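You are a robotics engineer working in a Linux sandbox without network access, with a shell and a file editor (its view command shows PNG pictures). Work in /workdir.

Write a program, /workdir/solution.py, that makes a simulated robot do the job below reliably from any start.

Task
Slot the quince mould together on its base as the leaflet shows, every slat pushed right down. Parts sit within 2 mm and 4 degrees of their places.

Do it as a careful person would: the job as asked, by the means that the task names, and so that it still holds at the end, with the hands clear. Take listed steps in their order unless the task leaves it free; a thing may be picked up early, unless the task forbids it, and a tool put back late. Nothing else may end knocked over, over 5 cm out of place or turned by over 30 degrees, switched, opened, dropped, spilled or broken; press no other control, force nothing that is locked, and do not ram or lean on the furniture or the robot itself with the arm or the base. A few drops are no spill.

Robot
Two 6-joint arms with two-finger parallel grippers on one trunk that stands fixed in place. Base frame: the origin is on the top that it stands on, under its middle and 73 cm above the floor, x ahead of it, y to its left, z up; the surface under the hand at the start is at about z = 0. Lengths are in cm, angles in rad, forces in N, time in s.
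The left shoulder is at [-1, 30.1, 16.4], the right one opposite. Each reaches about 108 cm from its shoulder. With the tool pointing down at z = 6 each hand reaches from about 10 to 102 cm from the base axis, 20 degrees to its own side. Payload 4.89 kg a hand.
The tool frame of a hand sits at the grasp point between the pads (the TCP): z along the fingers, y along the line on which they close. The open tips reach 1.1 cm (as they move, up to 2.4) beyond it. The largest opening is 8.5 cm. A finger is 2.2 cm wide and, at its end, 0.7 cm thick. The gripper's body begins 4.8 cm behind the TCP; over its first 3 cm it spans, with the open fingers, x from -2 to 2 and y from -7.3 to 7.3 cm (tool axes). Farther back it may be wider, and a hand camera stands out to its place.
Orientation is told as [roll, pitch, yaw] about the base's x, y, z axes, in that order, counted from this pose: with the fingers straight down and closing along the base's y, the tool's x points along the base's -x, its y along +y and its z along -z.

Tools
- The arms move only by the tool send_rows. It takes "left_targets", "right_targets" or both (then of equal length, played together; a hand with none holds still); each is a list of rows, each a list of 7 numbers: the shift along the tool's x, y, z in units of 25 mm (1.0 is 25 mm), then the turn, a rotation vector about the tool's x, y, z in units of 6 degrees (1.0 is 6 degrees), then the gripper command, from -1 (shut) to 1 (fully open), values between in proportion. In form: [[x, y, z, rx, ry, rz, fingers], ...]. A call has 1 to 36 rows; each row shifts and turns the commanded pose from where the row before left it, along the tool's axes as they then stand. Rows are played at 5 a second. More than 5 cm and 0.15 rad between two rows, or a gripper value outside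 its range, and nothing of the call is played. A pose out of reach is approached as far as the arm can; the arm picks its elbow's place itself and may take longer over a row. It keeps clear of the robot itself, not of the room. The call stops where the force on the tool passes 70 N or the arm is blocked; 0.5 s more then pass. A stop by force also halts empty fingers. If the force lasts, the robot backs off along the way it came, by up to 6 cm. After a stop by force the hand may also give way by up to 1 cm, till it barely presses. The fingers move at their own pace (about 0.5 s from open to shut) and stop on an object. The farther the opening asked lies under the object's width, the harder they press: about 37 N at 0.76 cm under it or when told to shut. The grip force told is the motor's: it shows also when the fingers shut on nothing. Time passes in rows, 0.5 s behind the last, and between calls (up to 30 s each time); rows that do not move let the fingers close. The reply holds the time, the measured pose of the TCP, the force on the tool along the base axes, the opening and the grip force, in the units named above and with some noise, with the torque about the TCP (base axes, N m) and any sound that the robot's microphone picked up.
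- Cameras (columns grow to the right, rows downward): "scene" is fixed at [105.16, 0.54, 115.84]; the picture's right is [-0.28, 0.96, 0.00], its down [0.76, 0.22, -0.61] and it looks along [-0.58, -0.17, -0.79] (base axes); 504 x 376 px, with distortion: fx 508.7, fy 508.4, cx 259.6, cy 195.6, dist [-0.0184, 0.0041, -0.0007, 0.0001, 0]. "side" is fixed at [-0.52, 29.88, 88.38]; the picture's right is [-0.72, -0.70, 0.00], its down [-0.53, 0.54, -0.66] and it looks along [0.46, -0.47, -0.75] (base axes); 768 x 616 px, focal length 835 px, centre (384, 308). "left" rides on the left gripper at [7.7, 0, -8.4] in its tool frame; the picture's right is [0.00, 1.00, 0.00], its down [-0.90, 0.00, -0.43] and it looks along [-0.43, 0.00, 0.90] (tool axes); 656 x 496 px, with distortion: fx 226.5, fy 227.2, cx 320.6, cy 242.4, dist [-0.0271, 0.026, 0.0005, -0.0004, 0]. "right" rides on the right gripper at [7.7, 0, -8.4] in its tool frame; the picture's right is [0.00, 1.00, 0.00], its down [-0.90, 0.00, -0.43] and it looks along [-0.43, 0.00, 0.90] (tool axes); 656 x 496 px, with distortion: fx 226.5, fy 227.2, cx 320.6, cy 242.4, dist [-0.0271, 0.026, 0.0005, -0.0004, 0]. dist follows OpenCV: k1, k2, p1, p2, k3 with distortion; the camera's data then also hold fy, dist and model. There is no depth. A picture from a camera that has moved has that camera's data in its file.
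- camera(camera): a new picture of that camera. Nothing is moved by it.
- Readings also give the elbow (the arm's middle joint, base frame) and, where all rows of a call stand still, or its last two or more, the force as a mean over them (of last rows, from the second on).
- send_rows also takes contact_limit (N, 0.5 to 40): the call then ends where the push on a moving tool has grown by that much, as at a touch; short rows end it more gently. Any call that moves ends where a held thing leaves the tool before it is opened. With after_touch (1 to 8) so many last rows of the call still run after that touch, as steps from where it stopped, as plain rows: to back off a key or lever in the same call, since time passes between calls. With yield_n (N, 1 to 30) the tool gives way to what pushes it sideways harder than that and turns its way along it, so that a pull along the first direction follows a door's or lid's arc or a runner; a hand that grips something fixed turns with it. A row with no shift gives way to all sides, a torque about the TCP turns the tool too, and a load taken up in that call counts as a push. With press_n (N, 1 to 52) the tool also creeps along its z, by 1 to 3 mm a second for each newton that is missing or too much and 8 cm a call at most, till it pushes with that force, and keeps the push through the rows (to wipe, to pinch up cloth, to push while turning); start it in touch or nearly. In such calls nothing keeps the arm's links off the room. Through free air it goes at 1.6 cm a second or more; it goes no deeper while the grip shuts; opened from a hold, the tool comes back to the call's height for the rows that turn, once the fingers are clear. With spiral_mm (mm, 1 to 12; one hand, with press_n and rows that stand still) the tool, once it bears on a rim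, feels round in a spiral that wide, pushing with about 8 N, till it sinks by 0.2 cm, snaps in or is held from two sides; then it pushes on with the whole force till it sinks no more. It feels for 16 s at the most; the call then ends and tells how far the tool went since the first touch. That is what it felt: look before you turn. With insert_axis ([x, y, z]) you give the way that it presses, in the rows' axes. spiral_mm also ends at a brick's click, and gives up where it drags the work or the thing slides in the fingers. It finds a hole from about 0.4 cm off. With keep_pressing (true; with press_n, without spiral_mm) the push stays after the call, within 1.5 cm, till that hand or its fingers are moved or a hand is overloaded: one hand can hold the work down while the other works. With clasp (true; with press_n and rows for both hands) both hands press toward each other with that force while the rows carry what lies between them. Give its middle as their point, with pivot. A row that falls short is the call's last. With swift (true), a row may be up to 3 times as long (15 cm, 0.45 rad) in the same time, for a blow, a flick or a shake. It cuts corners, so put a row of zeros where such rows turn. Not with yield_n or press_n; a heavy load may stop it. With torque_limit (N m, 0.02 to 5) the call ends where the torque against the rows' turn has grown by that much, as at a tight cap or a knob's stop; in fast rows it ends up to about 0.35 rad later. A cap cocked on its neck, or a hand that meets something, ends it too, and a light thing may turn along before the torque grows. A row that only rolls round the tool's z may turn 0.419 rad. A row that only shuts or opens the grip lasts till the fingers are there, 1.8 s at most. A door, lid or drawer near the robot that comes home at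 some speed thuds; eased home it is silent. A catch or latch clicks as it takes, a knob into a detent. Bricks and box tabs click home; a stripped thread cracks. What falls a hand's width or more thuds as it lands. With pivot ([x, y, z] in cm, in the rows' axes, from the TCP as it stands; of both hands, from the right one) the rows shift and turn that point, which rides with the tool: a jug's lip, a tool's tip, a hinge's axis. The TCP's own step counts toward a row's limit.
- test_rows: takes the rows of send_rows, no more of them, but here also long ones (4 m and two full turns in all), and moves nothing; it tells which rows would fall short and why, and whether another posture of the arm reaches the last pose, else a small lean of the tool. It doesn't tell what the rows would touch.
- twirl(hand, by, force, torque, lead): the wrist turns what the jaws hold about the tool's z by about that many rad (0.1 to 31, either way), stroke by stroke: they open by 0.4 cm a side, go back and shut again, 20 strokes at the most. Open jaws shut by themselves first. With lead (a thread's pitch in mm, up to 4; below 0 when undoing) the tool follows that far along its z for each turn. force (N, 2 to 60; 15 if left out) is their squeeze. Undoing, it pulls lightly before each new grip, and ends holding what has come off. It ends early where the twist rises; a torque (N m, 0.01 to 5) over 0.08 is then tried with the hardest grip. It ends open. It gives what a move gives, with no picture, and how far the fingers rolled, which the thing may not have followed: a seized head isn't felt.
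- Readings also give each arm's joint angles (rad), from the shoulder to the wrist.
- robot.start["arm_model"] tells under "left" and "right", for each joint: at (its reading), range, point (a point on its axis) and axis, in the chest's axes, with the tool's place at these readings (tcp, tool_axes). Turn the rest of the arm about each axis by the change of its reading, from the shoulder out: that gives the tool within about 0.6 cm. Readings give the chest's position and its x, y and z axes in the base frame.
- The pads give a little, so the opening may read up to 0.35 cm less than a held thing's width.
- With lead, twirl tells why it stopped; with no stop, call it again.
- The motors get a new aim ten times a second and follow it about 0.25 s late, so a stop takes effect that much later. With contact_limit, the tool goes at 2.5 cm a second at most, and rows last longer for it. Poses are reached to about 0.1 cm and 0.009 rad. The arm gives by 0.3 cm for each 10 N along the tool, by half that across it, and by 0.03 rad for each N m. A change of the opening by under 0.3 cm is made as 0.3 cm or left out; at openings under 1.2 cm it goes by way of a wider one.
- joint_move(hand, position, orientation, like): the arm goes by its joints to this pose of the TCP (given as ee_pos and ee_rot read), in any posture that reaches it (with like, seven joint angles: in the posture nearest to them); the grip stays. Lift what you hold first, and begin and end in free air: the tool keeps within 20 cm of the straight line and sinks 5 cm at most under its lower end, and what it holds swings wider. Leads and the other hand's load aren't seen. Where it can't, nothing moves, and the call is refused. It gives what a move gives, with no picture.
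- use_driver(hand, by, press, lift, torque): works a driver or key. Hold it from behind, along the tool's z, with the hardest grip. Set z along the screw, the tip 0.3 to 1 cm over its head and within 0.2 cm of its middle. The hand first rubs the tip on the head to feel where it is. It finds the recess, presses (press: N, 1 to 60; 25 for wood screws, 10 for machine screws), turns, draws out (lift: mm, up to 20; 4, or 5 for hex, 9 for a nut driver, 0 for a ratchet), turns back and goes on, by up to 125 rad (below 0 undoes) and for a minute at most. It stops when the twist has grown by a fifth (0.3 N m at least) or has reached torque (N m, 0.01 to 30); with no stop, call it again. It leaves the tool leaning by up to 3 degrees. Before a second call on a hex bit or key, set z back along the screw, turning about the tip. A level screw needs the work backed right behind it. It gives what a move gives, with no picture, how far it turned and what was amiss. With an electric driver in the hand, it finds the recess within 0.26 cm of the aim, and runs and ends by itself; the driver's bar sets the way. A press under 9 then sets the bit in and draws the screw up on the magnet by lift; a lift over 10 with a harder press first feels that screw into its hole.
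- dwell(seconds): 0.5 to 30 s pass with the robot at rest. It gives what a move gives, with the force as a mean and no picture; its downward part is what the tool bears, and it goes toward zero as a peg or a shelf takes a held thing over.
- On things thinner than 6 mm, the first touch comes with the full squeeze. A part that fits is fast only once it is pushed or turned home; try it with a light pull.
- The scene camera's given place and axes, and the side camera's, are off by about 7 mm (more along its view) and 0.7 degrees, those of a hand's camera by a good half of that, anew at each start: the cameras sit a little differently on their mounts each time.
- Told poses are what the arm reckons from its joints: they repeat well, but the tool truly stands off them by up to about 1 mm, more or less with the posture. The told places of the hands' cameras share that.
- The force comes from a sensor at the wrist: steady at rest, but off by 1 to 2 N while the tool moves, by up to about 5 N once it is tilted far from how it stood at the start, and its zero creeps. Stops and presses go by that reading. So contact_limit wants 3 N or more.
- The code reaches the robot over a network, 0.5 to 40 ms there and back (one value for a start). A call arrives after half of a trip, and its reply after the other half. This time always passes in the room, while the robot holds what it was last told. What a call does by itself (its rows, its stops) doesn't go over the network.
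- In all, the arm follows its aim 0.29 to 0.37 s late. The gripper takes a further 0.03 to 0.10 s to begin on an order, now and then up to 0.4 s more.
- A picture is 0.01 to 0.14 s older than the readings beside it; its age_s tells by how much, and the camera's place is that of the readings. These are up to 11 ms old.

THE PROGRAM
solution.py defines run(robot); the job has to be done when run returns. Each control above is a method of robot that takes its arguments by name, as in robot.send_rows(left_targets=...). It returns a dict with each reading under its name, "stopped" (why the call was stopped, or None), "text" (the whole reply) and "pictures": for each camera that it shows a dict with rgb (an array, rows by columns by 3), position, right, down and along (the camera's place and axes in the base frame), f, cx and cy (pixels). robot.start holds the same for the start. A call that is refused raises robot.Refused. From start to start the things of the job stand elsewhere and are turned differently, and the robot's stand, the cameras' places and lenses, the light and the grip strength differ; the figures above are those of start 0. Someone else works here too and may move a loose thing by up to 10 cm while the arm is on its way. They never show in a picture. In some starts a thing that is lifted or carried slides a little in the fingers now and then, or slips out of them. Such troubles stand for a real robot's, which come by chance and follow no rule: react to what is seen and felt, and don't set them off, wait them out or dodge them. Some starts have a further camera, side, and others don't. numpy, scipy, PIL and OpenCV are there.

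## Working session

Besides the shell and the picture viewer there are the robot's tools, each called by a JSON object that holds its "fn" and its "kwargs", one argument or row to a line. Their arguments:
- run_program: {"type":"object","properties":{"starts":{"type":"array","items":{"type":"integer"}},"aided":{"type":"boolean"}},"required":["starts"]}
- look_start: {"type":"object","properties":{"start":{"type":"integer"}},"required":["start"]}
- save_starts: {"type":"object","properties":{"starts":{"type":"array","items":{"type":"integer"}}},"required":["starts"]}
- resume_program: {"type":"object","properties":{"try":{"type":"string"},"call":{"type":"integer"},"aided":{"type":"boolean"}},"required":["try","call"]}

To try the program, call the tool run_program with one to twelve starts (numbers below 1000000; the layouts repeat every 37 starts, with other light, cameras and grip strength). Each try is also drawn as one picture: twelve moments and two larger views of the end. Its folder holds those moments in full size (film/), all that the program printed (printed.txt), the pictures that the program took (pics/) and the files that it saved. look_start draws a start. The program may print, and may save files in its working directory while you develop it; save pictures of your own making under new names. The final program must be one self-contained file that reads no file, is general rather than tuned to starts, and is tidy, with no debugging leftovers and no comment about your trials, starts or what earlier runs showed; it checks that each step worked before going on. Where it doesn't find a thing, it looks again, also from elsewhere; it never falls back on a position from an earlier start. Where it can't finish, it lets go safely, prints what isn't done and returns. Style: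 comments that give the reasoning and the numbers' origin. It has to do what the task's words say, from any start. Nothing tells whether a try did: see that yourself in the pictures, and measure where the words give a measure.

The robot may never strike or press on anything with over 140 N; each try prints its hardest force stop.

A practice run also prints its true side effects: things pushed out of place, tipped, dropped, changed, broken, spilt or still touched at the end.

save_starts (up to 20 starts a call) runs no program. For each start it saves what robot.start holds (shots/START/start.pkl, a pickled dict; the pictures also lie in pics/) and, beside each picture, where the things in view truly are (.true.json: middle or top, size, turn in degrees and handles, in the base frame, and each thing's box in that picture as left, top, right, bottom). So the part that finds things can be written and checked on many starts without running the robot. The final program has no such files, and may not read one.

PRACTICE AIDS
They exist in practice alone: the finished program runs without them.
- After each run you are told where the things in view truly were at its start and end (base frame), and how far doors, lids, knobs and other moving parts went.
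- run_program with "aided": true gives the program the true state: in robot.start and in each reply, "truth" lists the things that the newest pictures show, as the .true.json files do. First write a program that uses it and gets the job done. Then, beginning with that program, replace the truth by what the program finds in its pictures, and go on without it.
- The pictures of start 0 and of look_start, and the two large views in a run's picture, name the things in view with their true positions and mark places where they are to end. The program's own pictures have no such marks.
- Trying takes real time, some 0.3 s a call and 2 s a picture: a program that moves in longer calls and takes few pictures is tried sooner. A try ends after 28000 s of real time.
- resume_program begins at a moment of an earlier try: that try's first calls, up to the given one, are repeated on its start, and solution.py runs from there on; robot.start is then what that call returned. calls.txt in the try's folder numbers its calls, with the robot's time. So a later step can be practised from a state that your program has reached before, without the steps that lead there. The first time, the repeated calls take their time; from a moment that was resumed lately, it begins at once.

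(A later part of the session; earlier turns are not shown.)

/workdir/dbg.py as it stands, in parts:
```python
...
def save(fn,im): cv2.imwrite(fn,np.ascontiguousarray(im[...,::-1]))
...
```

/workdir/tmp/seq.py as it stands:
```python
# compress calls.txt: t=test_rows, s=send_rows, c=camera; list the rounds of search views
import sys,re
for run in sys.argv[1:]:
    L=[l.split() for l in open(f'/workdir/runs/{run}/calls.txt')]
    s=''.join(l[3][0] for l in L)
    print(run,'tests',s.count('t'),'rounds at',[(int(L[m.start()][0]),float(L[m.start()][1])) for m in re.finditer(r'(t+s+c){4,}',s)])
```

```bash
cd /workdir && sed -n 1345,1785p solution.py
```

```text
    def line_up(self, arm, part, offset, point, tolerance):
        """Bring the held part to offset from its seat, and this point of it to within tolerance.

        Each picture shows both the part and the base, so the camera's own error drops out. The arm
        lands at random within 0.5 mm of its aim, so it backs off and lands anew till it is close enough.
        """
        for yaw in (0, np.pi):
            first = facing(self.base.pose @ part.place, yaw)
            if arm.reaches(arm.route(first @ inv(part.grasp), CARRY_Z)):
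                break
        else:
            raise Setback(f"the {arm.side} arm does not reach the place of the {part.name}")

        def seat():
            return facing(self.base.pose @ part.place, yaw_of(first))

        def approach(goal):
            arm.travel(at(z=max(3, CARRY_Z - goal[2, 3])) @ goal)

        approach(seat() @ offset @ inv(part.grasp))
        for _ in range(14):
            view = self.look(arm)
            seen = self.scene.spot([view], self.base)
            if seen is None:
                self.survey(arm, self.base)
                raise Setback("the base has moved")
            if not part.sure:
                self.feel_grasp(arm, part, seat())
                approach(seat() @ offset @ inv(part.grasp))
                continue
            # The base's height is taken as seen, since the arm's own may be off by 1 mm.
            target = at(z=np.clip(seen[2, 3] - BASE_TOP, -0.1, 0.1)) @ seat() @ offset
            goal = target @ inv(part.grasp)
            error = apply(inv(target) @ view.hand @ part.grasp, point) - point
            turn = twist(inv(goal) @ view.hand)[3:]
            if np.abs(turn).max() < 0.007:  # The wrist does no better, so it is left as it is.
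                if (np.abs(error) < tolerance).all():
                    return
                goal[:3, :3] = arm.aim[:3, :3]
                goal[:3, 3] = view.hand[:3, 3] - target[:3, :3] @ error
            if norm(error[:2]) > 1.5:
                approach(goal)
            else:
                arm.go(at(0.4, 0.4, 0.8) @ goal, goal, rest=1)
        raise Setback(f"the {part.name} could not be lined up")

    @staticmethod
    def height_over_seat(arm, part):
        return (arm.measured() @ part.grasp)[2, 3] - BASE_TOP - MOULD_HEIGHT

    def set_rail(self, arm, part):
        """Put a rail into its groove, which has 1.2 mm of play and no lead-in.

        So the rail's near corner goes in first and slides to the groove's end. The rest follows like a blade
        of scissors, guided by the groove's sides. The slope holds the far end 1.0 higher than that corner.
        """
        slope, inset = 0.045, 0.3
        corner = pose((-part.length / 2, 0, -part.height))
        hover = corner @ pose((inset, DITHER[part.misses], GROOVE_DEPTH + 0.4), (0, -slope, 0)) @ inv(corner)
        self.line_up(arm, part, hover, corner[:3, 3], (0.1, 0.025, 0.1))
        free = arm.force()
        along = (arm.aim @ part.grasp)[:3, 0] * (1, 1, 0)

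        def load():
            found = arm.force() - free
            return found

        # The corner goes 0.4 deep. A rail's end gives 1 mm for each 1.4 N, so one that lies on the rim shows well.
        arm.go(at(z=-0.8) @ arm.aim, step=0.2)
        if load()[2] > 1.8:
            raise self.missed(part, "met the groove's rim")
        for shift in (inset + 2 * PLAY, 0.15, 0.15, 0.15):
            arm.go(pose(-shift * along) @ arm.aim, step=0.2)
            if load() @ along > 1.2:
                break
        pivot = part.grasp @ corner
        arm.go(at(z=-0.05) @ arm.aim @ pivot @ pitched(slope) @ inv(pivot), step=0.12)
        if load()[2] > 2.5:
            raise self.missed(part, "met the groove's rim with its far end")
        arm.move(pose(PLAY * along - (0, 0, GROOVE_DEPTH)) @ arm.aim, step=0.15, contact_limit=7)
        if self.height_over_seat(arm, part) > GROOVE_DEPTH / 2:
            raise self.missed(part, "did not go down")
        # Easing off by PLAY only takes the push out of the arm, so the rail stays at the groove's near end.
        self.scene.shift_rail(part, -PLAY * np.sign(along @ self.base.pose[:3, 0]))

    def set_slat(self, arm, part):
        """Lower a slat from 0.9 over the rails. The notches' bevels take up 2 mm.

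        Once past the bevels it may bind, as it is held off its middle. It is pushed home after it is let go.
        """
        self.line_up(arm, part, at(z=part.height + 0.9), np.array([0, 0, -part.height]), (0.08, 0.06, 0.2))
        arm.move(at(z=-part.height - 1.3) @ arm.aim, step=0.3, contact_limit=9)
        if self.height_over_seat(arm, part) > MOULD_HEIGHT - NOTCH_DEPTH - BEVEL / 2:
            self.inspected = False
            raise self.missed(part, "did not enter the notches")

    @staticmethod
    def let_go(arm, part):
        """Leave a part in the mould. The fingers open no more than its cells allow."""
        arm.held, part.where, part.lean = None, "base", np.eye(4)
        arm.set_fingers(part.thickness + 1.2)
        arm.go(at(z=BASE_TOP + MOULD_HEIGHT + TIP + 2.5 - arm.aim[2, 3]) @ arm.aim, step=1.5, rest=1)

    def push_home(self, arm, part):
        """Press a part's middle with the shut fingertips, harder if need be. True if it is then flush.

        The tips are set aslant, so that both bear on the part and the seam between them does not lie along it.
        """
        top = aslant(facing(self.base.pose @ part.place, yaw_of(arm.aim)), np.pi / 4) @ at(z=TIP)
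        arm.travel(at(z=2.5) @ top, 0, opening=0)
        for force in (12, 30):
            # The arm gives 1 cm for 33 N. When stopped it eases off, so a flush part reads about 0.1 proud.
            arm.move(at(z=-0.2 - force / 33) @ top, step=0.1, contact_limit=force)
            proud = arm.measured()[2, 3] - top[2, 3]
            if proud < 0.2:
                break
        arm.go(at(z=2.5) @ top, step=1.5, rest=1)
        return -0.15 < proud < 0.25

    def seated(self, views, part, tolerance=SEATED):
        """Whether the pictures show the part upright in its place, both ends down."""
        seat = self.base.pose @ part.place
        found = self.scene.stands_at(views, part, seat)
        return found.share > 0.4 and part.within(found.pose, seat, tolerance)

    def set_in(self, arm, part):
        """Put the held part in its place, and check it there: a rail by sight, a slat by touch."""
        self.other(arm).park()
        (self.set_rail if part.is_rail else self.set_slat)(arm, part)
        self.let_go(arm, part)
        view = arm.look()
        self.scene.spot([view], self.base)
        if not (self.seated([view], part) if part.is_rail else self.push_home(arm, part)):
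            part.lose(self.base.pose @ part.place)
            raise Setback(f"the {part.name} is not in its place")

    # -------------------------------------------------------------- after a fall
    def views_round(self, centre):
        """A free arm, and its pictures of a spot from six sides, with the fingers opened out of the way."""
        for arm in self.free_arms(centre[1]):
            self.other(arm).park()
            views = []
            for dx, dy, yaw in ((-7, -10, 0), (6, -5, 1.4), (-3, -3, 0.7), (-3, 3, -0.7), (6, 5, -1.4), (-7, 10, 0)):
                for back in (0, 5, -5):
                    goal = at(centre[0] + dx - back, centre[1] + dy, SEARCH_Z, yaw) @ at(-MOUNT[0, 3])
                    free = clearance(goal[None], whole_hand(MAX_OPENING), self.obstacles())[0] > 1
                    if free and arm.reaches(arm.route(goal, SEARCH_Z)):
                        arm.travel(goal, SEARCH_Z, opening=MAX_OPENING)
                        views.append(arm.look())
                        break
            if len(views) >= 4:
                return arm, views
        return None, []

    def find(self, part):
        """Look for a loose part where it was lost, then round the boards and farther out.

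        A part in plain sight scores about 0.1, and stray edges score up to 0.04. A dark part that is half
        hidden scores no better than these, so such a pose is taken only if no place has a better one.
        """
        scene = self.scene
        centres = [part.near] + [b.pose[:2, 3] + (dx, 0) for dx in (0, -12) for b in (part.holder, self.base)]
        centres += [scene.rail_holder.pose[:2, 3] + (0, 16), scene.slat_holder.pose[:2, 3] - (0, 16)]
        best, best_score, part.seen = None, 0.02, None
        for _ in range(len(centres) + 2):
            if not centres:
                break
            centre = centres.pop(0)
            _, views = self.views_round(centre)
            if not views:
                continue
            scene.review(views)
            homes = self.base.pose @ part.place, part.holder.pose @ part.slot
            T, score = Search(scene, views, part).best([home @ at(z=z) for home in homes for z in (0, 0.5)])
            if score > best_score:
                best, best_score = T, score
                if norm(T[:2, 3] - centre) > 11:  # Outside the ring of views it is seen too roughly to grasp.
                    centres.insert(0, T[:2, 3])
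                    continue
            if best_score > 0.045:
                break
        if best is None:
            raise Trouble(f"the {part.name} was not found")
        part.seen, part.near = best, best[:2, 3]
        return best

    def by_cost(self, options, cost):
        """The cheapest first. A little chance in the order keeps a failed way from being tried for ever."""
        return sorted(options, key=lambda option: cost(option) + self.chance.uniform(0, 0.1 * self.setbacks))

    def pick_up(self, part, T):
        """Take the part as it lies at T, but not in a way that has failed. False if there is no such way."""
        def cost(option):
            # A hand on the part's edges reaches the meeting unturned if the top edge points to the other arm.
            arm, hold, Q, _ = option
            hand = Q @ inv(hold.grasp)
            return hold.cost + 0.7 * (hold.roll == arm.sign) + 0.15 * abs(yaw_of(hand)) - 0.005 * arm.sign * hand[1, 3]

        arms = self.free_arms(0)
        options = [(arm, hold, Q, opening) for hold, Q, opening in free_holds(part, T, self.obstacles(without=part))
                   for arm in arms if (hold.ready or len(arms) == 2)
                   and not any(np.allclose(Q @ inv(hold.grasp), hand, atol=0.12) for hand in part.in_vain)]
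        for arm, hold, Q, opening in self.by_cost(options, cost)[:40]:
            self.other(arm).park()
            goal = Q @ inv(hold.grasp)
            if arm.reaches(arm.route(goal @ at(z=4), SEARCH_Z) + [goal]):
                arm.travel(goal @ at(z=4), SEARCH_Z, opening=opening)
                arm.look()
                part.in_vain.append(goal)
                arm.go(goal @ at(z=3), goal, step=0.2, contact_limit=6)
                self.close_on(arm, part, hold)
                part.in_vain.clear()
                arm.go(goal @ at(z=3), step=0.4)
                return True
        return False

    def make_room(self, part, T):
        """Slide the part clear of its neighbours, but not in a way that has failed to move it from here."""
        def cost(way):
            return way.cost + 4 * sum(norm(place - T[:3, 3]) < 1.5 and on_top == way.on_top and ahead @ way.shift > 2
                                      for place, on_top, ahead in part.slid)

        for way in self.by_cost(slides(part, T, self.obstacles(without=part)), cost)[:60]:
            end = pose(way.shift) @ way.hand
            for arm in self.free_arms(end[1, 3]):
                self.other(arm).park()
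                if arm.reaches(arm.route(way.hand, SEARCH_Z) + [end, at(z=SEARCH_Z - end[2, 3]) @ end]):
                    part.slid.append((T[:3, 3], way.on_top, way.shift / norm(way.shift)))
                    part.lose(pose(self.slide(arm, way)) @ T)
                    return
        raise Trouble(f"the {part.name} lies where no hand can get at it")

    @staticmethod
    def slide(arm, way):
        """Slide a part in steps of 1.5, and tell how far the hand went.

        A part slides at under 1 N, and 4 N on top of it add 2. With 1 N more it has jammed, and a
        board would soon be pushed along.
        """
        steps, ahead = int(norm(way.shift) / 1.5) + 1, way.shift / norm(way.shift)
        arm.travel(at(z=3) @ way.hand, SEARCH_Z, opening=0)
        arm.look()
        free = arm.force()
        if arm.move(at(z=-1.0 * way.on_top) @ way.hand, step=0.2, contact_limit=4) == way.on_top:
            raise Setback("a loose part does not lie as it seemed to")
        how, most = ({"press_n": 4}, 4) if way.on_top else ({"contact_limit": 6}, 2)
        for _ in range(steps):
            done = arm.move(pose(way.shift / steps) @ arm.aim, step=0.3, rest=3, **how)
            if not done or (free - arm.read("wrist_force")) @ ahead > most:
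                break
        arm.aim = arm.measured()
        gone = (arm.aim - way.hand)[:3, 3]
        arm.go(pose((0, 0, 0.5) - 0.5 * ahead) @ arm.aim, pose((0, 0, 5) - 0.5 * ahead) @ arm.aim, step=1)
        return gone

    def retrieve(self, part):
        """Find a loose part, and leave it, push it home, pick it up or make room for that, as it lies."""
        T, seat = self.find(part), self.base.pose @ part.place
        if part.within(T, seat, SEATED):
            part.where = "base"
            return
        if part is not self.scene.todo()[0] and part.within(T, part.holder.pose @ part.slot, LEANING):
            part.where = "holder"
            return
        self.inspected = False
        locked = part.is_rail and self.scene.rails_locked()
        if locked or (not part.is_rail and part.within(T, seat, PROUD)):
            arm = self.free_arms(T[1, 3])[0]
            self.other(arm).park()
            if self.push_home(arm, part):
                part.where = "base"
                return
        if locked:
            raise Trouble(f"the {part.name} does not go down")
        if self.pick_up(part, T):
            return
        busy = [arm for arm in self.arms if arm.held is not None]
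        if busy:  # It takes both hands to turn a part upright.
            self.put_down(busy[0])
            self.pick_up(part, T)
        else:
            self.make_room(part, T)

    def hand_over(self, giver, part):
        """Pass the part to the other hand, which takes it a quarter turn nearer to upright."""
        taker = self.other(giver)
        taker.park()
        part.misses += 1  # till the taker has it
        for _, T, hold, Q in self.by_cost(meetings(part, giver.sign), lambda way: way[0])[:20]:
            # The part is turned only once it is high above the base, clear of the leaflet.
            offer, goal = T @ inv(part.grasp), Q @ inv(hold.grasp)
            above = pose(offer[:3, 3] - giver.aim[:3, 3]) @ giver.aim
            way = giver.route(above, SEARCH_Z) + [offer]
            if not giver.reaches(way):
                continue
            giver.go(*way, rest=1)
            if not taker.reaches(taker.route(goal @ at(z=9), 0) + [goal]):
                continue
            taker.travel(goal @ at(z=9), 0, opening=hold.width + 3)
            giver.look()
            giver.go(offer)
            taker.look()
            taker.go(goal, step=0.3, contact_limit=6)
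            self.close_on(taker, part, hold)
            giver.held = None
            giver.set_fingers(giver.read("grip_width") + 2)
            giver.go(giver.aim @ at(z=9), step=1.5)
            giver.park()
            return
        raise Setback(f"the {part.name} could not be passed to the other hand")

    def straighten(self, arm, rail):
        """Stand a rail that leans in its groove upright, by closing the fingers on it. True if it then is."""
        goal = facing(self.base.pose @ rail.place) @ inv(rail.hold)
        arm.travel(at(z=5) @ goal, opening=rail.thickness + 3)
        arm.look()
        arm.go(at(z=3.5) @ goal)
        arm.go(goal, step=0.25, contact_limit=6)
        arm.set_fingers(0)
        self.let_go(arm, rail)
        return self.seated([arm.look()], rail)

    def inspect(self):
        """Look the mould over: at the end, and after anything that may have knocked a rail aslant."""
        placed = [part for part, _ in self.scene.standing_on(self.base)]
        if placed:
            arm, views = self.views_round(self.base.pose[:2, 3])
            if not views or self.scene.spot(views, self.base, search=np.inf) is None:
                raise Setback("the base was lost from sight")
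            for part in [part for part in placed if not self.seated(views, part)]:
                leans = part.is_rail and not self.scene.rails_locked() and self.seated(views, part, LEANING)
                if not (leans and self.straighten(arm, part)):
                    part.lose(self.base.pose @ part.place)
        self.inspected = True

    def resting_place(self, arm, part):
        """Where the hand may lay its part down: in its slot if it is held upright, else where the table is clear.

        The table is at least as wide as the arms' feet stand apart. More room than 5 is of no use, so
        of such places the nearest to the base is taken.
        """
        hands = np.array([at(x, y, 1) for x in range(16, 38, 2) for y in range(-42, 43, 2)])
        body = part.box(part.flat(part.grasp))
        room = clearance(hands, [body] + whole_hand(MAX_OPENING), self.scene.boxes() + self.stands)
        cost = [0.02 * norm((self.base.pose - T)[:2, 3]) + cramped(T) for T in hands] - np.minimum(room, 5)
        slot = [facing(part.holder.pose @ part.slot) @ inv(part.grasp)] if part.ready else []
        for goal in [*slot, *hands[np.argsort(cost)[:30]]]:
            if arm.reaches(arm.route(goal, SEARCH_Z)):
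                return goal
        raise Trouble(f"there is no room to lay the {part.name} down")

    def put_down(self, arm):
        """Lower a held part till it touches, let go of it and draw back."""
        part = arm.held
        self.other(arm).park()
        if part is not None:
            goal = self.resting_place(arm, part)
            arm.travel(at(z=SEARCH_Z - goal[2, 3]) @ goal, SEARCH_Z)
            arm.look()
            arm.move(at(z=-0.2) @ goal, step=0.3, contact_limit=5)
            arm.held = None
            part.lose(arm.aim)
            part.seen = arm.aim @ part.grasp
            arm.set_fingers(part.width + 1.5)
            arm.move(arm.aim @ at(z=6), step=1)
        arm.park()

    # -------------------------------------------------------------- the whole job
    def step(self):
        """Do the next thing that is due. False once all is done."""
        for arm, holder in ((self.right, self.scene.slat_holder), (self.left, self.scene.rail_holder)):
            if arm.eye_error is None:
                self.calibrate(arm)
            if holder.pose is None:
                self.survey(arm, holder)
        todo = self.scene.todo()
        loose = [part for part in todo if part.where == "loose"]
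        holding = {arm.held: arm for arm in self.arms if arm.held is not None}
        # The leaflet leaves the order of the rails free; a slat waits till all before it are in.
        due = [part for part in todo if part in holding and (part is todo[0] or part.is_rail)]
        if any(not part.ready for part in holding):
            part, arm = holding.popitem()
            if part.misses < 2:
                self.hand_over(arm, part)
            else:  # It may have turned in the fingers.
                self.put_down(arm)
        elif loose and len(holding) < 2:
            self.retrieve(loose[-1])  # The last to have been handled lies on top.
        elif not self.inspected and len(holding) < 2:
            self.inspect()
        elif not todo:
            for arm in self.arms:
                arm.park()
            return False
        elif due and due[0].misses < len(DITHER):
            self.set_in(holding[due[0]], due[0])
            self.inspected &= len(todo) > 1
        elif due or len(holding) == 2:  # to take it anew, or to free a hand
            self.put_down(holding[(due or list(holding))[0]])
        else:
            self.take(todo[0])
        return True

    def back_out(self):
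        """Draw the hands back along their fingers, an empty one first in case it is round a held part.

        Far over on the other side, the other arm may be in the way of that. Then the hand moves toward its own.
        """
        for arm in sorted(self.arms, key=lambda arm: arm.held is not None):
            if not arm.parked:
                with suppress(Setback):
                    if not arm.move(arm.aim @ at(z=6), step=1):
                        arm.move(at(y=5 * arm.sign) @ arm.aim, step=0.4, contact_limit=4)

    def run(self):
        """The job takes 16 steps if all goes well, and a fall adds about five."""
        for arm in self.arms:
            with suppress(Setback):  # A hand may start over the leaflet, so it leaves well above that.
                arm.travel(arm.rest, SURVEY_Z + 8, opening=0)
        for _ in range(80):
            try:
                if not self.step():
                    return
            except Setback:
                self.setbacks += 1
                self.back_out()
                if self.setbacks > 20:
                    raise
        raise Trouble("too many tries")


def run(robot):
    job = Job(robot)
    try:
        job.run()
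    except (Trouble, Setback, robot.Refused) as trouble:
        for arm in job.arms:
            with suppress(Trouble, Setback, robot.Refused):
                job.put_down(arm)
        missing = ", ".join(part.name for part in job.scene.todo())
        print(f"Not done: {trouble}.", f"Not in place: {missing}." if missing else "The mould is unchecked.")
```

{"fn": "run_program", "kwargs": {
  "starts": [97,98,99,100,101,102,103,104,105,106,107,108]
}}

```text
start 97: the program ran to its end; ended at 1357 s after 762 calls; force stops 0; side effects: none; picture: runs/043_start97/film.png
truly, at the start (base frame, cm): mould base middle [31.6, -8.8, 1.3], turned -86.0 degrees; side rail middle [32.6, 21.2, 3.4], turned 0.0 degrees; middle rail middle [32.6, 16.4, 3.4], turned 0.0 degrees; side rail middle [32.6, 11.6, 3.4], turned 0.0 degrees; end slat middle [33.0, -29.4, 3.1], turned 5.0 degrees; thin slat middle [33.4, -34.1, 3.1], turned 5.0 degrees; thin slat middle [33.8, -38.9, 3.1], turned 5.0 degrees; end slat middle [34.3, -43.7, 3.1], turned 5.0 degrees; mould leaflet middle [56.2, -11.8, 13.3], turned -91.0 degrees; slat holder middle [33.6, -36.5, 0.9], turned -85.0 degrees; rail holder middle [32.6, 16.4, 0.9], turned -90.0 degrees
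truly, at the end (base frame, cm): mould base middle [31.6, -8.8, 1.3], turned -86.0 degrees; side rail middle [37.2, -8.3, 4.5], turned -86.0 degrees; middle rail middle [31.6, -8.8, 4.5], turned -86.0 degrees; side rail middle [26.0, -9.2, 4.5], turned -86.0 degrees; end slat middle [30.9, 0.5, 4.9], turned 5.0 degrees; thin slat middle [31.3, -5.7, 4.9], turned 4.0 degrees; thin slat middle [31.8, -11.9, 4.9], turned -176.0 degrees; end slat middle [32.2, -18.1, 4.9], turned 5.0 degrees; slat holder middle [33.8, -36.9, 0.9], turned -85.0 degrees

start 98: the program ran to its end; ended at 354 s after 237 calls; force stops 0; side effects: none; picture: runs/043_start98/film.png
truly, at the start (base frame, cm): mould base middle [27.9, -8.2, 1.3], turned 38.0 degrees; side rail middle [32.6, 21.2, 3.4], turned 0.0 degrees; middle rail middle [32.6, 16.4, 3.4], turned 0.0 degrees; side rail middle [32.6, 11.6, 3.4], turned 0.0 degrees; end slat middle [33.1, -29.6, 3.1], turned -5.0 degrees; thin slat middle [32.7, -34.3, 3.1], turned -5.0 degrees; thin slat middle [32.2, -39.1, 3.1], turned -5.0 degrees; end slat middle [31.7, -43.9, 3.1], turned -5.0 degrees; mould leaflet middle [55.5, -10.0, 13.3], turned -90.0 degrees; rail holder middle [32.6, 16.4, 0.9], turned -90.0 degrees; slat holder middle [32.4, -36.7, 0.9], turned -95.0 degrees
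truly, at the end (base frame, cm): mould base middle [27.9, -8.2, 1.3], turned 38.0 degrees; side rail middle [24.4, -3.9, 4.5], turned 38.0 degrees; middle rail middle [27.9, -8.3, 4.5], turned 38.0 degrees; side rail middle [31.3, -12.7, 4.5], turned 38.0 degrees; end slat middle [20.5, -14.0, 4.9], turned -52.0 degrees; thin slat middle [25.4, -10.1, 4.9], turned -51.0 degrees; thin slat middle [30.3, -6.3, 4.9], turned -52.0 degrees; end slat middle [35.2, -2.4, 4.9], turned -52.0 degrees; slat holder middle [32.4, -36.7, 0.9], turned -96.0 degrees

start 99: the program ran to its end; ended at 322 s after 211 calls; force stops 0; side effects: none; picture: runs/043_start99/film.png
truly, at the start (base frame, cm): mould base middle [31.1, -8.3, 1.3], turned 105.0 degrees; side rail middle [32.6, 21.2, 3.4], turned 0.0 degrees; middle rail middle [32.6, 16.4, 3.4], turned 0.0 degrees; side rail middle [32.6, 11.6, 3.4], turned 0.0 degrees; end slat middle [33.1, -27.8, 3.1], turned -4.0 degrees; thin slat middle [32.8, -32.6, 3.1], turned -4.0 degrees; thin slat middle [32.5, -37.4, 3.1], turned -4.0 degrees; end slat middle [32.2, -42.2, 3.1], turned -4.0 degrees; mould leaflet middle [55.5, -10.0, 13.3], turned -90.0 degrees; rail holder middle [32.6, 16.4, 0.9], turned -90.0 degrees; slat holder middle [32.6, -35.0, 0.9], turned -94.0 degrees
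truly, at the end (base frame, cm): mould base middle [31.1, -8.3, 1.3], turned 105.0 degrees; side rail middle [36.5, -6.8, 4.5], turned -75.0 degrees; middle rail middle [31.1, -8.2, 4.5], turned -75.0 degrees; side rail middle [25.7, -9.7, 4.5], turned -75.0 degrees; end slat middle [28.7, 0.8, 4.9], turned 15.0 degrees; thin slat middle [30.4, -5.3, 4.9], turned 15.0 degrees; thin slat middle [31.9, -11.3, 4.9], turned 15.0 degrees; end slat middle [33.6, -17.2, 4.9], turned 15.0 degrees; slat holder middle [32.6, -34.9, 0.9], turned -94.0 degrees

start 100: the program ran to its end; ended at 336 s after 228 calls; force stops 0; side effects: none; picture: runs/043_start100/film.png
truly, at the start (base frame, cm): mould base middle [28.8, -6.5, 1.3], turned -13.0 degrees; side rail middle [32.6, 21.2, 3.4], turned 0.0 degrees; middle rail middle [32.6, 16.4, 3.4], turned 0.0 degrees; side rail middle [32.6, 11.6, 3.4], turned 0.0 degrees; end slat middle [34.0, -27.3, 3.1], turned 3.0 degrees; thin slat middle [34.3, -32.1, 3.1], turned 3.0 degrees; thin slat middle [34.6, -36.9, 3.1], turned 3.0 degrees; end slat middle [34.8, -41.7, 3.1], turned 3.0 degrees; mould leaflet middle [55.5, -11.5, 13.3], turned -90.0 degrees; slat holder middle [34.4, -34.5, 0.9], turned -87.0 degrees; rail holder middle [32.6, 16.4, 0.9], turned -90.0 degrees
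truly, at the end (base frame, cm): mould base middle [28.8, -6.5, 1.3], turned -13.0 degrees; side rail middle [30.1, -1.1, 4.5], turned -13.0 degrees; middle rail middle [28.8, -6.5, 4.5], turned -13.0 degrees; side rail middle [27.5, -11.9, 4.5], turned -13.0 degrees; end slat middle [19.7, -4.3, 4.9], turned 76.0 degrees; thin slat middle [25.8, -5.8, 4.9], turned 77.0 degrees; thin slat middle [31.7, -7.2, 4.9], turned 77.0 degrees; end slat middle [37.9, -8.7, 4.9], turned 77.0 degrees; slat holder middle [34.4, -34.5, 0.9], turned -87.0 degrees

start 101: the program ran to its end; ended at 346 s after 237 calls; force stops 0; side effects: none; picture: runs/043_start101/film.png
truly, at the start (base frame, cm): mould base middle [31.7, -10.2, 1.3], turned -102.0 degrees; side rail middle [32.6, 21.2, 3.4], turned 0.0 degrees; middle rail middle [32.6, 16.4, 3.4], turned 0.0 degrees; side rail middle [32.6, 11.6, 3.4], turned 0.0 degrees; end slat middle [33.9, -29.0, 3.1], turned -3.0 degrees; thin slat middle [33.7, -33.8, 3.1], turned -3.0 degrees; thin slat middle [33.5, -38.6, 3.1], turned -3.0 degrees; end slat middle [33.3, -43.4, 3.1], turned -3.0 degrees; mould leaflet middle [56.2, -10.1, 13.3], turned -89.0 degrees; rail holder middle [32.6, 16.4, 0.9], turned -90.0 degrees; slat holder middle [33.6, -36.2, 0.9], turned -93.0 degrees
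truly, at the end (base frame, cm): mould base middle [31.7, -10.3, 1.3], turned -102.0 degrees; side rail middle [26.2, -9.2, 4.5], turned 78.0 degrees; middle rail middle [31.6, -10.3, 4.5], turned 78.0 degrees; side rail middle [37.1, -11.4, 4.5], turned 78.0 degrees; end slat middle [29.7, -19.4, 4.9], turned -12.0 degrees; thin slat middle [31.0, -13.4, 4.9], turned -12.0 degrees; thin slat middle [32.3, -7.3, 4.9], turned -11.0 degrees; end slat middle [33.5, -1.2, 4.9], turned -11.0 degrees; slat holder middle [33.6, -36.1, 0.9], turned -92.0 degrees

start 102: the program ran to its end; ended at 330 s after 222 calls; force stops 0; side effects: none; picture: runs/043_start102/film.png
truly, at the start (base frame, cm): mould base middle [32.4, -11.5, 1.3], turned -82.0 degrees; side rail middle [32.6, 21.2, 3.4], turned 0.0 degrees; middle rail middle [32.6, 16.4, 3.4], turned 0.0 degrees; side rail middle [32.6, 11.6, 3.4], turned 0.0 degrees; end slat middle [34.0, -29.8, 3.1], turned 0.0 degrees; thin slat middle [34.0, -34.6, 3.1], turned 0.0 degrees; thin slat middle [34.0, -39.4, 3.1], turned 0.0 degrees; end slat middle [34.0, -44.2, 3.1], turned 0.0 degrees; mould leaflet middle [56.6, -7.9, 13.3], turned -90.0 degrees; slat holder middle [34.0, -37.0, 0.9], turned -90.0 degrees; rail holder middle [32.6, 16.4, 0.9], turned -90.0 degrees
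truly, at the end (base frame, cm): mould base middle [32.4, -11.4, 1.3], turned -82.0 degrees; side rail middle [38.0, -10.6, 4.5], turned -82.0 degrees; middle rail middle [32.4, -11.4, 4.5], turned -82.0 degrees; side rail middle [26.9, -12.1, 4.5], turned -82.0 degrees; end slat middle [31.2, -2.2, 4.9], turned 8.0 degrees; thin slat middle [32.0, -8.3, 4.9], turned 8.0 degrees; thin slat middle [32.8, -14.5, 4.9], turned 8.0 degrees; end slat middle [33.7, -20.6, 4.9], turned 8.0 degrees; slat holder middle [34.0, -37.0, 0.9], turned -90.0 degrees

start 103: the program ran to its end; ended at 331 s after 222 calls; force stops 0; side effects: none; picture: runs/043_start103/film.png
truly, at the start (base frame, cm): mould base middle [35.5, -9.2, 1.3], turned -90.0 degrees; side rail middle [32.6, 21.2, 3.4], turned 0.0 degrees; middle rail middle [32.6, 16.4, 3.4], turned 0.0 degrees; side rail middle [32.6, 11.6, 3.4], turned 0.0 degrees; end slat middle [32.2, -29.9, 3.1], turned -3.0 degrees; thin slat middle [32.0, -34.7, 3.1], turned -3.0 degrees; thin slat middle [31.7, -39.5, 3.1], turned -3.0 degrees; end slat middle [31.4, -44.3, 3.1], turned -3.0 degrees; mould leaflet middle [55.5, -10.0, 13.3], turned -90.0 degrees; slat holder middle [31.8, -37.1, 0.9], turned -93.0 degrees; rail holder middle [32.6, 16.4, 0.9], turned -90.0 degrees
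truly, at the end (base frame, cm): mould base middle [35.5, -9.2, 1.3], turned -90.0 degrees; side rail middle [41.1, -9.3, 4.5], turned 90.0 degrees; middle rail middle [35.5, -9.3, 4.5], turned 90.0 degrees; side rail middle [29.9, -9.3, 4.5], turned 90.0 degrees; end slat middle [35.6, 0.0, 4.9], turned 0.0 degrees; thin slat middle [35.6, -6.2, 4.9], turned 0.0 degrees; thin slat middle [35.5, -12.4, 4.9], turned 0.0 degrees; end slat middle [35.4, -18.6, 4.9], turned 0.0 degrees; slat holder middle [31.8, -37.1, 0.9], turned -93.0 degrees

start 104: the program ran to its end; ended at 408 s after 275 calls; force stops 0; side effects: none; picture: runs/043_start104/film.png
truly, at the start (base frame, cm): mould base middle [29.4, -8.0, 1.3], turned 17.0 degrees; side rail middle [32.6, 21.2, 3.4], turned 0.0 degrees; middle rail middle [32.6, 16.4, 3.4], turned 0.0 degrees; side rail middle [32.6, 11.6, 3.4], turned 0.0 degrees; end slat middle [34.1, -29.9, 3.1], turned -13.0 degrees; thin slat middle [33.1, -34.6, 3.1], turned -13.0 degrees; thin slat middle [32.0, -39.3, 3.1], turned -13.0 degrees; end slat middle [30.9, -43.9, 3.1], turned -13.0 degrees; mould leaflet middle [55.5, -10.0, 13.3], turned -90.0 degrees; slat holder middle [32.5, -36.9, 0.9], turned -103.0 degrees; rail holder middle [32.6, 16.4, 0.9], turned -90.0 degrees
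truly, at the end (base frame, cm): mould base middle [29.3, -8.0, 1.3], turned 17.0 degrees; side rail middle [27.6, -2.7, 4.5], turned 17.0 degrees; middle rail middle [29.3, -8.0, 4.5], turned 17.0 degrees; side rail middle [30.9, -13.4, 4.5], turned 17.0 degrees; end slat middle [20.4, -10.7, 4.9], turned -73.0 degrees; thin slat middle [26.3, -8.9, 4.9], turned -73.0 degrees; thin slat middle [32.2, -7.1, 4.9], turned -73.0 degrees; end slat middle [38.1, -5.3, 4.9], turned -73.0 degrees; slat holder middle [32.5, -36.9, 0.9], turned -103.0 degrees

start 105: the program ran to its end; ended at 340 s after 223 calls; force stops 0; side effects: none; picture: runs/043_start105/film.png
truly, at the start (base frame, cm): mould base middle [32.7, -9.7, 1.3], turned -103.0 degrees; side rail middle [32.6, 21.2, 3.4], turned 0.0 degrees; middle rail middle [32.6, 16.4, 3.4], turned 0.0 degrees; side rail middle [32.6, 11.6, 3.4], turned 0.0 degrees; end slat middle [32.2, -29.2, 3.1], turned 1.0 degrees; thin slat middle [32.4, -34.0, 3.1], turned 1.0 degrees; thin slat middle [32.5, -38.8, 3.1], turned 1.0 degrees; end slat middle [32.6, -43.6, 3.1], turned 1.0 degrees; mould leaflet middle [55.8, -8.1, 13.3], turned -91.0 degrees; slat holder middle [32.4, -36.4, 0.9], turned -89.0 degrees; rail holder middle [32.6, 16.4, 0.9], turned -90.0 degrees
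truly, at the end (base frame, cm): mould base middle [32.7, -9.7, 1.3], turned -103.0 degrees; side rail middle [27.2, -8.5, 4.5], turned 77.0 degrees; middle rail middle [32.7, -9.8, 4.5], turned 77.0 degrees; side rail middle [38.2, -11.1, 4.5], turned 77.0 degrees; end slat middle [30.5, -18.9, 4.9], turned -13.0 degrees; thin slat middle [32.0, -12.8, 4.9], turned -13.0 degrees; thin slat middle [33.4, -6.8, 4.9], turned -13.0 degrees; end slat middle [34.8, -0.7, 4.9], turned -13.0 degrees; slat holder middle [32.4, -36.4, 0.9], turned -88.0 degrees

start 106: the program ran to its end; ended at 445 s after 280 calls; force stops 0; side effects: none; picture: runs/043_start106/film.png
truly, at the start (base frame, cm): mould base middle [28.4, -10.9, 1.3], turned 40.0 degrees; side rail middle [32.6, 21.2, 3.4], turned 0.0 degrees; middle rail middle [32.6, 16.4, 3.4], turned 0.0 degrees; side rail middle [32.6, 11.6, 3.4], turned 0.0 degrees; end slat middle [34.0, -29.8, 3.1], turned 0.0 degrees; thin slat middle [34.0, -34.6, 3.1], turned 0.0 degrees; thin slat middle [34.0, -39.4, 3.1], turned 0.0 degrees; end slat middle [34.0, -44.2, 3.1], turned 0.0 degrees; mould leaflet middle [56.3, -10.2, 13.3], turned -90.0 degrees; slat holder middle [34.0, -37.0, 0.9], turned -90.0 degrees; rail holder middle [32.6, 16.4, 0.9], turned -90.0 degrees
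truly, at the end (base frame, cm): mould base middle [28.4, -10.9, 1.3], turned 40.0 degrees; side rail middle [24.7, -6.6, 4.5], turned 40.0 degrees; middle rail middle [28.4, -10.9, 4.5], turned 40.0 degrees; side rail middle [32.0, -15.2, 4.5], turned 40.0 degrees; end slat middle [21.3, -17.0, 4.9], turned -50.0 degrees; thin slat middle [25.9, -12.9, 4.9], turned -50.0 degrees; thin slat middle [30.7, -8.9, 4.9], turned -50.0 degrees; end slat middle [35.5, -5.0, 4.9], turned -50.0 degrees; slat holder middle [34.0, -37.1, 0.9], turned -90.0 degrees

start 107: the program ran to its end; ended at 342 s after 221 calls; force stops 0; side effects: none; picture: runs/043_start107/film.png
truly, at the start (base frame, cm): mould base middle [35.0, -9.1, 1.3], turned -86.0 degrees; side rail middle [32.6, 21.2, 3.4], turned 0.0 degrees; middle rail middle [32.6, 16.4, 3.4], turned 0.0 degrees; side rail middle [32.6, 11.6, 3.4], turned 0.0 degrees; end slat middle [33.9, -27.9, 3.1], turned -7.0 degrees; thin slat middle [33.4, -32.6, 3.1], turned -7.0 degrees; thin slat middle [32.8, -37.4, 3.1], turned -7.0 degrees; end slat middle [32.3, -42.2, 3.1], turned -7.0 degrees; mould leaflet middle [55.9, -10.9, 13.3], turned -90.0 degrees; slat holder middle [33.1, -35.0, 0.9], turned -97.0 degrees; rail holder middle [32.6, 16.4, 0.9], turned -90.0 degrees
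truly, at the end (base frame, cm): mould base middle [35.0, -9.1, 1.3], turned -86.0 degrees; side rail middle [40.6, -8.7, 4.5], turned -86.0 degrees; middle rail middle [35.0, -9.1, 4.5], turned -86.0 degrees; side rail middle [29.4, -9.4, 4.5], turned -86.0 degrees; end slat middle [34.4, 0.2, 4.9], turned 4.0 degrees; thin slat middle [34.8, -6.0, 4.9], turned 4.0 degrees; thin slat middle [35.2, -12.1, 4.9], turned 4.0 degrees; end slat middle [35.6, -18.4, 4.9], turned 4.0 degrees; slat holder middle [33.1, -35.1, 0.9], turned -97.0 degrees

start 108: the program ran to its end; ended at 340 s after 233 calls; force stops 0; side effects: none; picture: runs/043_start108/film.png
truly, at the start (base frame, cm): mould base middle [34.9, -10.8, 1.3], turned -94.0 degrees; side rail middle [32.6, 21.2, 3.4], turned 0.0 degrees; middle rail middle [32.6, 16.4, 3.4], turned 0.0 degrees; side rail middle [32.6, 11.6, 3.4], turned 0.0 degrees; end slat middle [32.6, -29.2, 3.1], turned -5.0 degrees; thin slat middle [32.1, -34.0, 3.1], turned -5.0 degrees; thin slat middle [31.7, -38.8, 3.1], turned -5.0 degrees; end slat middle [31.2, -43.6, 3.1], turned -5.0 degrees; mould leaflet middle [56.6, -5.2, 13.3], turned -90.0 degrees; rail holder middle [32.6, 16.4, 0.9], turned -90.0 degrees
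truly, at the end (base frame, cm): mould base middle [34.9, -10.9, 1.3], turned -94.0 degrees; side rail middle [29.3, -10.6, 4.5], turned 86.0 degrees; middle rail middle [34.9, -11.0, 4.5], turned 86.0 degrees; side rail middle [40.5, -11.3, 4.5], turned 86.0 degrees; end slat middle [34.3, -20.2, 4.9], turned -4.0 degrees; thin slat middle [34.8, -14.1, 4.9], turned -4.0 degrees; thin slat middle [35.1, -7.9, 4.9], turned -3.0 degrees; end slat middle [35.5, -1.7, 4.9], turned -3.0 degrees; slat holder middle [31.9, -36.4, 0.9], turned -95.0 degrees
```

View /workdir/runs/043_start97/film.png

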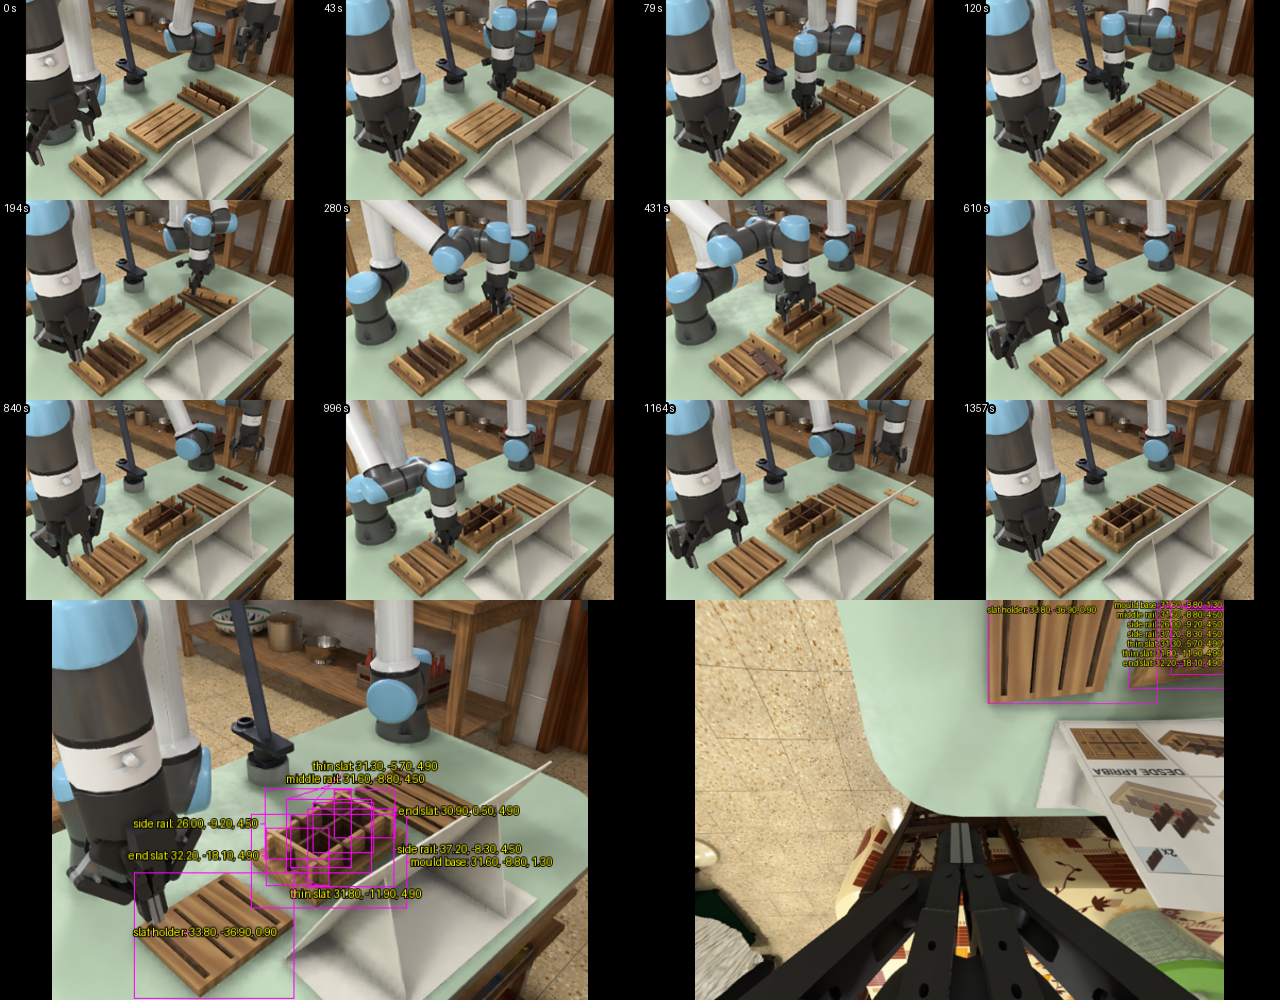

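```bash
cd /workdir && cat runs/043_start*/printed.txt | head; python3 tmp/seq.py $(ls runs | grep ^043); cat tmp/meas.py | cut -c1-260 | head -40; ls runs/043_start97/pics | grep png | tr '\n' ' '
```

```text
043_start100 tests 24 rounds at [(210, 306.0)]
043_start101 tests 24 rounds at [(219, 320.0)]
043_start102 tests 24 rounds at [(204, 302.8)]
043_start103 tests 24 rounds at [(204, 301.6)]
043_start104 tests 25 rounds at [(257, 376.8)]
043_start105 tests 24 rounds at [(205, 310.1)]
043_start106 tests 40 rounds at [(96, 131.7), (133, 219.9), (262, 417.1)]
043_start107 tests 24 rounds at [(203, 311.1)]
043_start108 tests 24 rounds at [(215, 312.6)]
043_start97 tests 157 rounds at [(98, 136.3), (135, 223.8), (208, 331.0), (235, 392.9), (272, 474.8), (306, 529.7), (338, 582.8), (372, 637.4), (404, 690.2), (426, 722.4), (478, 828.7), (517, 918.3), (591, 1038.4), (628, 1118.7), (650, 1150.7), (705, 1260.7), (744, 1327.7)]
043_start98 tests 24 rounds at [(219, 323.5)]
043_start99 tests 24 rounds at [(193, 291.4)]
# end poses as told after a run: base x y yaw, then x y yaw of three rails and four slats
import sys,numpy as np
worst=[]
for l in sys.stdin:
    if not l.strip(): continue
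    n,*v=l.split(); v=np.array(v,float).reshape(8,3); b,P=v[0],v[1:]
    yaw=np.radians(b[2]); best=None
    for d in np.radians(np.linspace(-.5,.5,21)):  # the told yaw is rounded to a degree
        c,s=np.cos(yaw+d),np.sin(yaw+d); q=(P[:,:2]-b[:2])@np.array([[c,-s],[s,c]])
        want=np.array([(0,min((-5.6,0,5.6),key=lambda y:abs(y-p[1]))) for p in q[:3]]+[(min((-9.3,-3.1,3.1,9.3),key=lambda x:abs(x-p[0])),0) for p in q[3:]])
        e=np.linalg.norm(q-want,axis=1)
        if best is None or (e**2).sum()<(best**2).sum(): best=e; distinct=len(set(map(tuple,want)))
    ang=np.abs((P[:,2]-b[2]-np.array([0]*3+[90]*4)+90)%180-90)
    print(n,'places',distinct,'off mm',(best*10).round(1),'max deg',ang.max()); worst.append(best.max())
print('worst mm',round(max(worst)*10,1))
000_left.png 000_right.png 000_scene.png 000_side.png 006_right.png 009_right.png 011_right.png 014_right.png 016_right.png 020_right.png 025_left.png 027_left.png 030_left.png 032_left.png 035_left.png 038_left.png 042_left.png 046_left.png 048_left.png 053_left.png 055_left.png 068_left.png 072_left.png 076_left.png 078_left.png 083_left.png 085_left.png 087_left.png 089_left.png 103_left.png 106_left.png 110_left.png 112_left.png 120_left.png 123_left.png 127_left.png 130_left.png 133_left.png 137_left.png 141_left.png 150_left.png 152_right.png 163_left.png 166_left.png 169_left.png 173_left.png 176_left.png 179_left.png 184_right.png 187_right.png 189_right.png 192_right.png 204_right.png 207_right.png 210_right.png 212_right.png 217_right.png 219_right.png 223_right.png 230_right.png 233_right.png 235_right.png 243_right.png 246_right.png 249_right.png 252_right.png 255_right.png 258_right.png 262_right.png 271_right.png 275_right.png 278_right.png 281_right.png 284_right.png 287_right.png 291_right.png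 299_right.png 301_left.png 311_right.png 314_right.png 318_right.png 321_right.png 324_right.png 327_right.png 331_left.png 335_left.png 337_left.png 339_left.png 341_left.png 347_right.png 350_right.png 353_right.png 357_right.png 360_right.png 363_right.png 367_left.png 370_left.png 372_left.png 375_left.png 381_right.png 384_right.png 387_right.png 390_right.png 393_right.png 396_right.png 401_left.png 404_left.png 406_left.png 408_left.png 410_left.png 416_right.png 420_right.png 423_right.png 426_right.png 429_right.png 432_right.png 436_left.png 439_left.png 441_left.png 444_left.png 450_right.png 453_right.png 456_right.png 459_right.png 462_right.png 465_right.png 473_left.png 476_left.png 479_left.png 482_left.png 485_left.png 488_left.png 492_left.png 500_left.png 502_right.png 512_left.png 514_right.png 521_left.png 527_left.png 530_left.png 533_left.png 537_left.png 540_left.png 543_left.png 547_right.png 557_right.png 559_left.png 568_right.png 571_right.png 574_right.png 577_right.png 580_right.png 583_right.png 588_left.png 591_left.png 593_left.png 595_left.png 597_left.png 601_left.png 608_right.png 611_right.png 614_right.png 618_right.png 620_right.png 622_right.png 626_right.png 632_right.png 635_right.png 637_right.png 644_right.png 647_right.png 650_right.png 654_right.png 657_right.png 660_right.png 663_right.png 671_right.png 673_left.png 683_right.png 686_right.png 689_right.png 692_right.png 695_right.png 698_right.png 705_left.png 708_left.png 711_left.png 714_left.png 718_left.png 721_left.png 724_left.png 727_left.png 730_left.png 733_left.png 736_left.png 739_left.png 742_left.png 751_left.png 753_right.png 762_left.png 765_left.png 768_left.png 771_left.png 774_left.png 777_left.png 782_right.png 785_right.png 787_right.png 789_right.png 791_right.png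 795_right.png 802_left.png 805_left.png 808_left.png 811_left.png 814_left.png 817_left.png 
```

```bash
cd /workdir && cat > tmp/mont.py <<'E'
import sys
from PIL import Image, ImageDraw
run,out,cols,W=sys.argv[1],sys.argv[2],int(sys.argv[3]),int(sys.argv[4]); names=sys.argv[5:]
H=W*496//656
im=Image.new('RGB',(W*cols,H*((len(names)+cols-1)//cols)))
for i,n in enumerate(names):
    p=Image.open(f'/workdir/runs/{run}/pics/{n}.png').resize((W,H),Image.LANCZOS)
    ImageDraw.Draw(p).text((4,4),n,fill=(255,255,0))
    im.paste(p,((i%cols)*W,(i//cols)*H))
im.save(out)
E
python3 tmp/mont.py 043_start97 tmp/m97.png 4 437 299_right 301_left 331_left 335_left 337_left 339_left 341_left 347_right 367_left 370_left 372_left 375_left; sed -n 255,345p runs/043_start97/calls.txt | awk '{printf "%s:%s:%s ", $1,$2,substr($4,1,1)}'
```

```text
255:433.9:c 256:438.9:s 257:441.0:s 258:443.3:s 259:443.4:t 260:448.3:s 261:448.3:t 262:452.6:s 263:452.6:c 264:453.5:s 265:453.5:c 266:460.2:s 267:461.9:s 268:463.4:s 269:465.3:s 270:470.3:s 271:474.8:s 272:474.8:t 273:479.6:s 274:479.6:c 275:479.7:t 276:482.9:s 277:482.9:c 278:483.0:t 279:485.3:s 280:485.3:c 281:485.3:t 282:488.6:s 283:488.6:c 284:488.6:t 285:490.9:s 286:490.9:c 287:490.9:t 288:494.2:s 289:494.2:c 290:502.4:s 291:502.4:t 292:507.7:s 293:507.7:c 294:509.7:s 295:513.5:s 296:513.5:c 297:515.9:s 298:515.9:c 299:517.3:s 300:517.3:c 301:518.7:s 302:518.7:c 303:522.3:s 304:524.1:s 305:529.6:s 306:529.7:t 307:533.5:s 308:533.5:c 309:533.6:t 310:537.1:s 311:537.1:c 312:537.1:t 313:539.6:s 314:539.6:c 315:539.6:t 316:543.1:s 317:543.1:c 318:543.1:t 319:545.4:s 320:545.5:c 321:545.5:t 322:549.0:s 323:549.0:c 324:557.0:s 325:557.0:t 326:562.5:s 327:562.5:c 328:564.5:s 329:568.4:s 330:568.4:c 331:570.8:s 332:570.8:c 333:572.2:s 334:572.2:c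 335:575.2:s 336:577.3:s 337:582.8:s 338:582.8:t 339:586.7:s 340:586.7:c 341:586.7:t 342:590.0:s 343:590.0:c 344:590.1:t 345:592.5:s 
```

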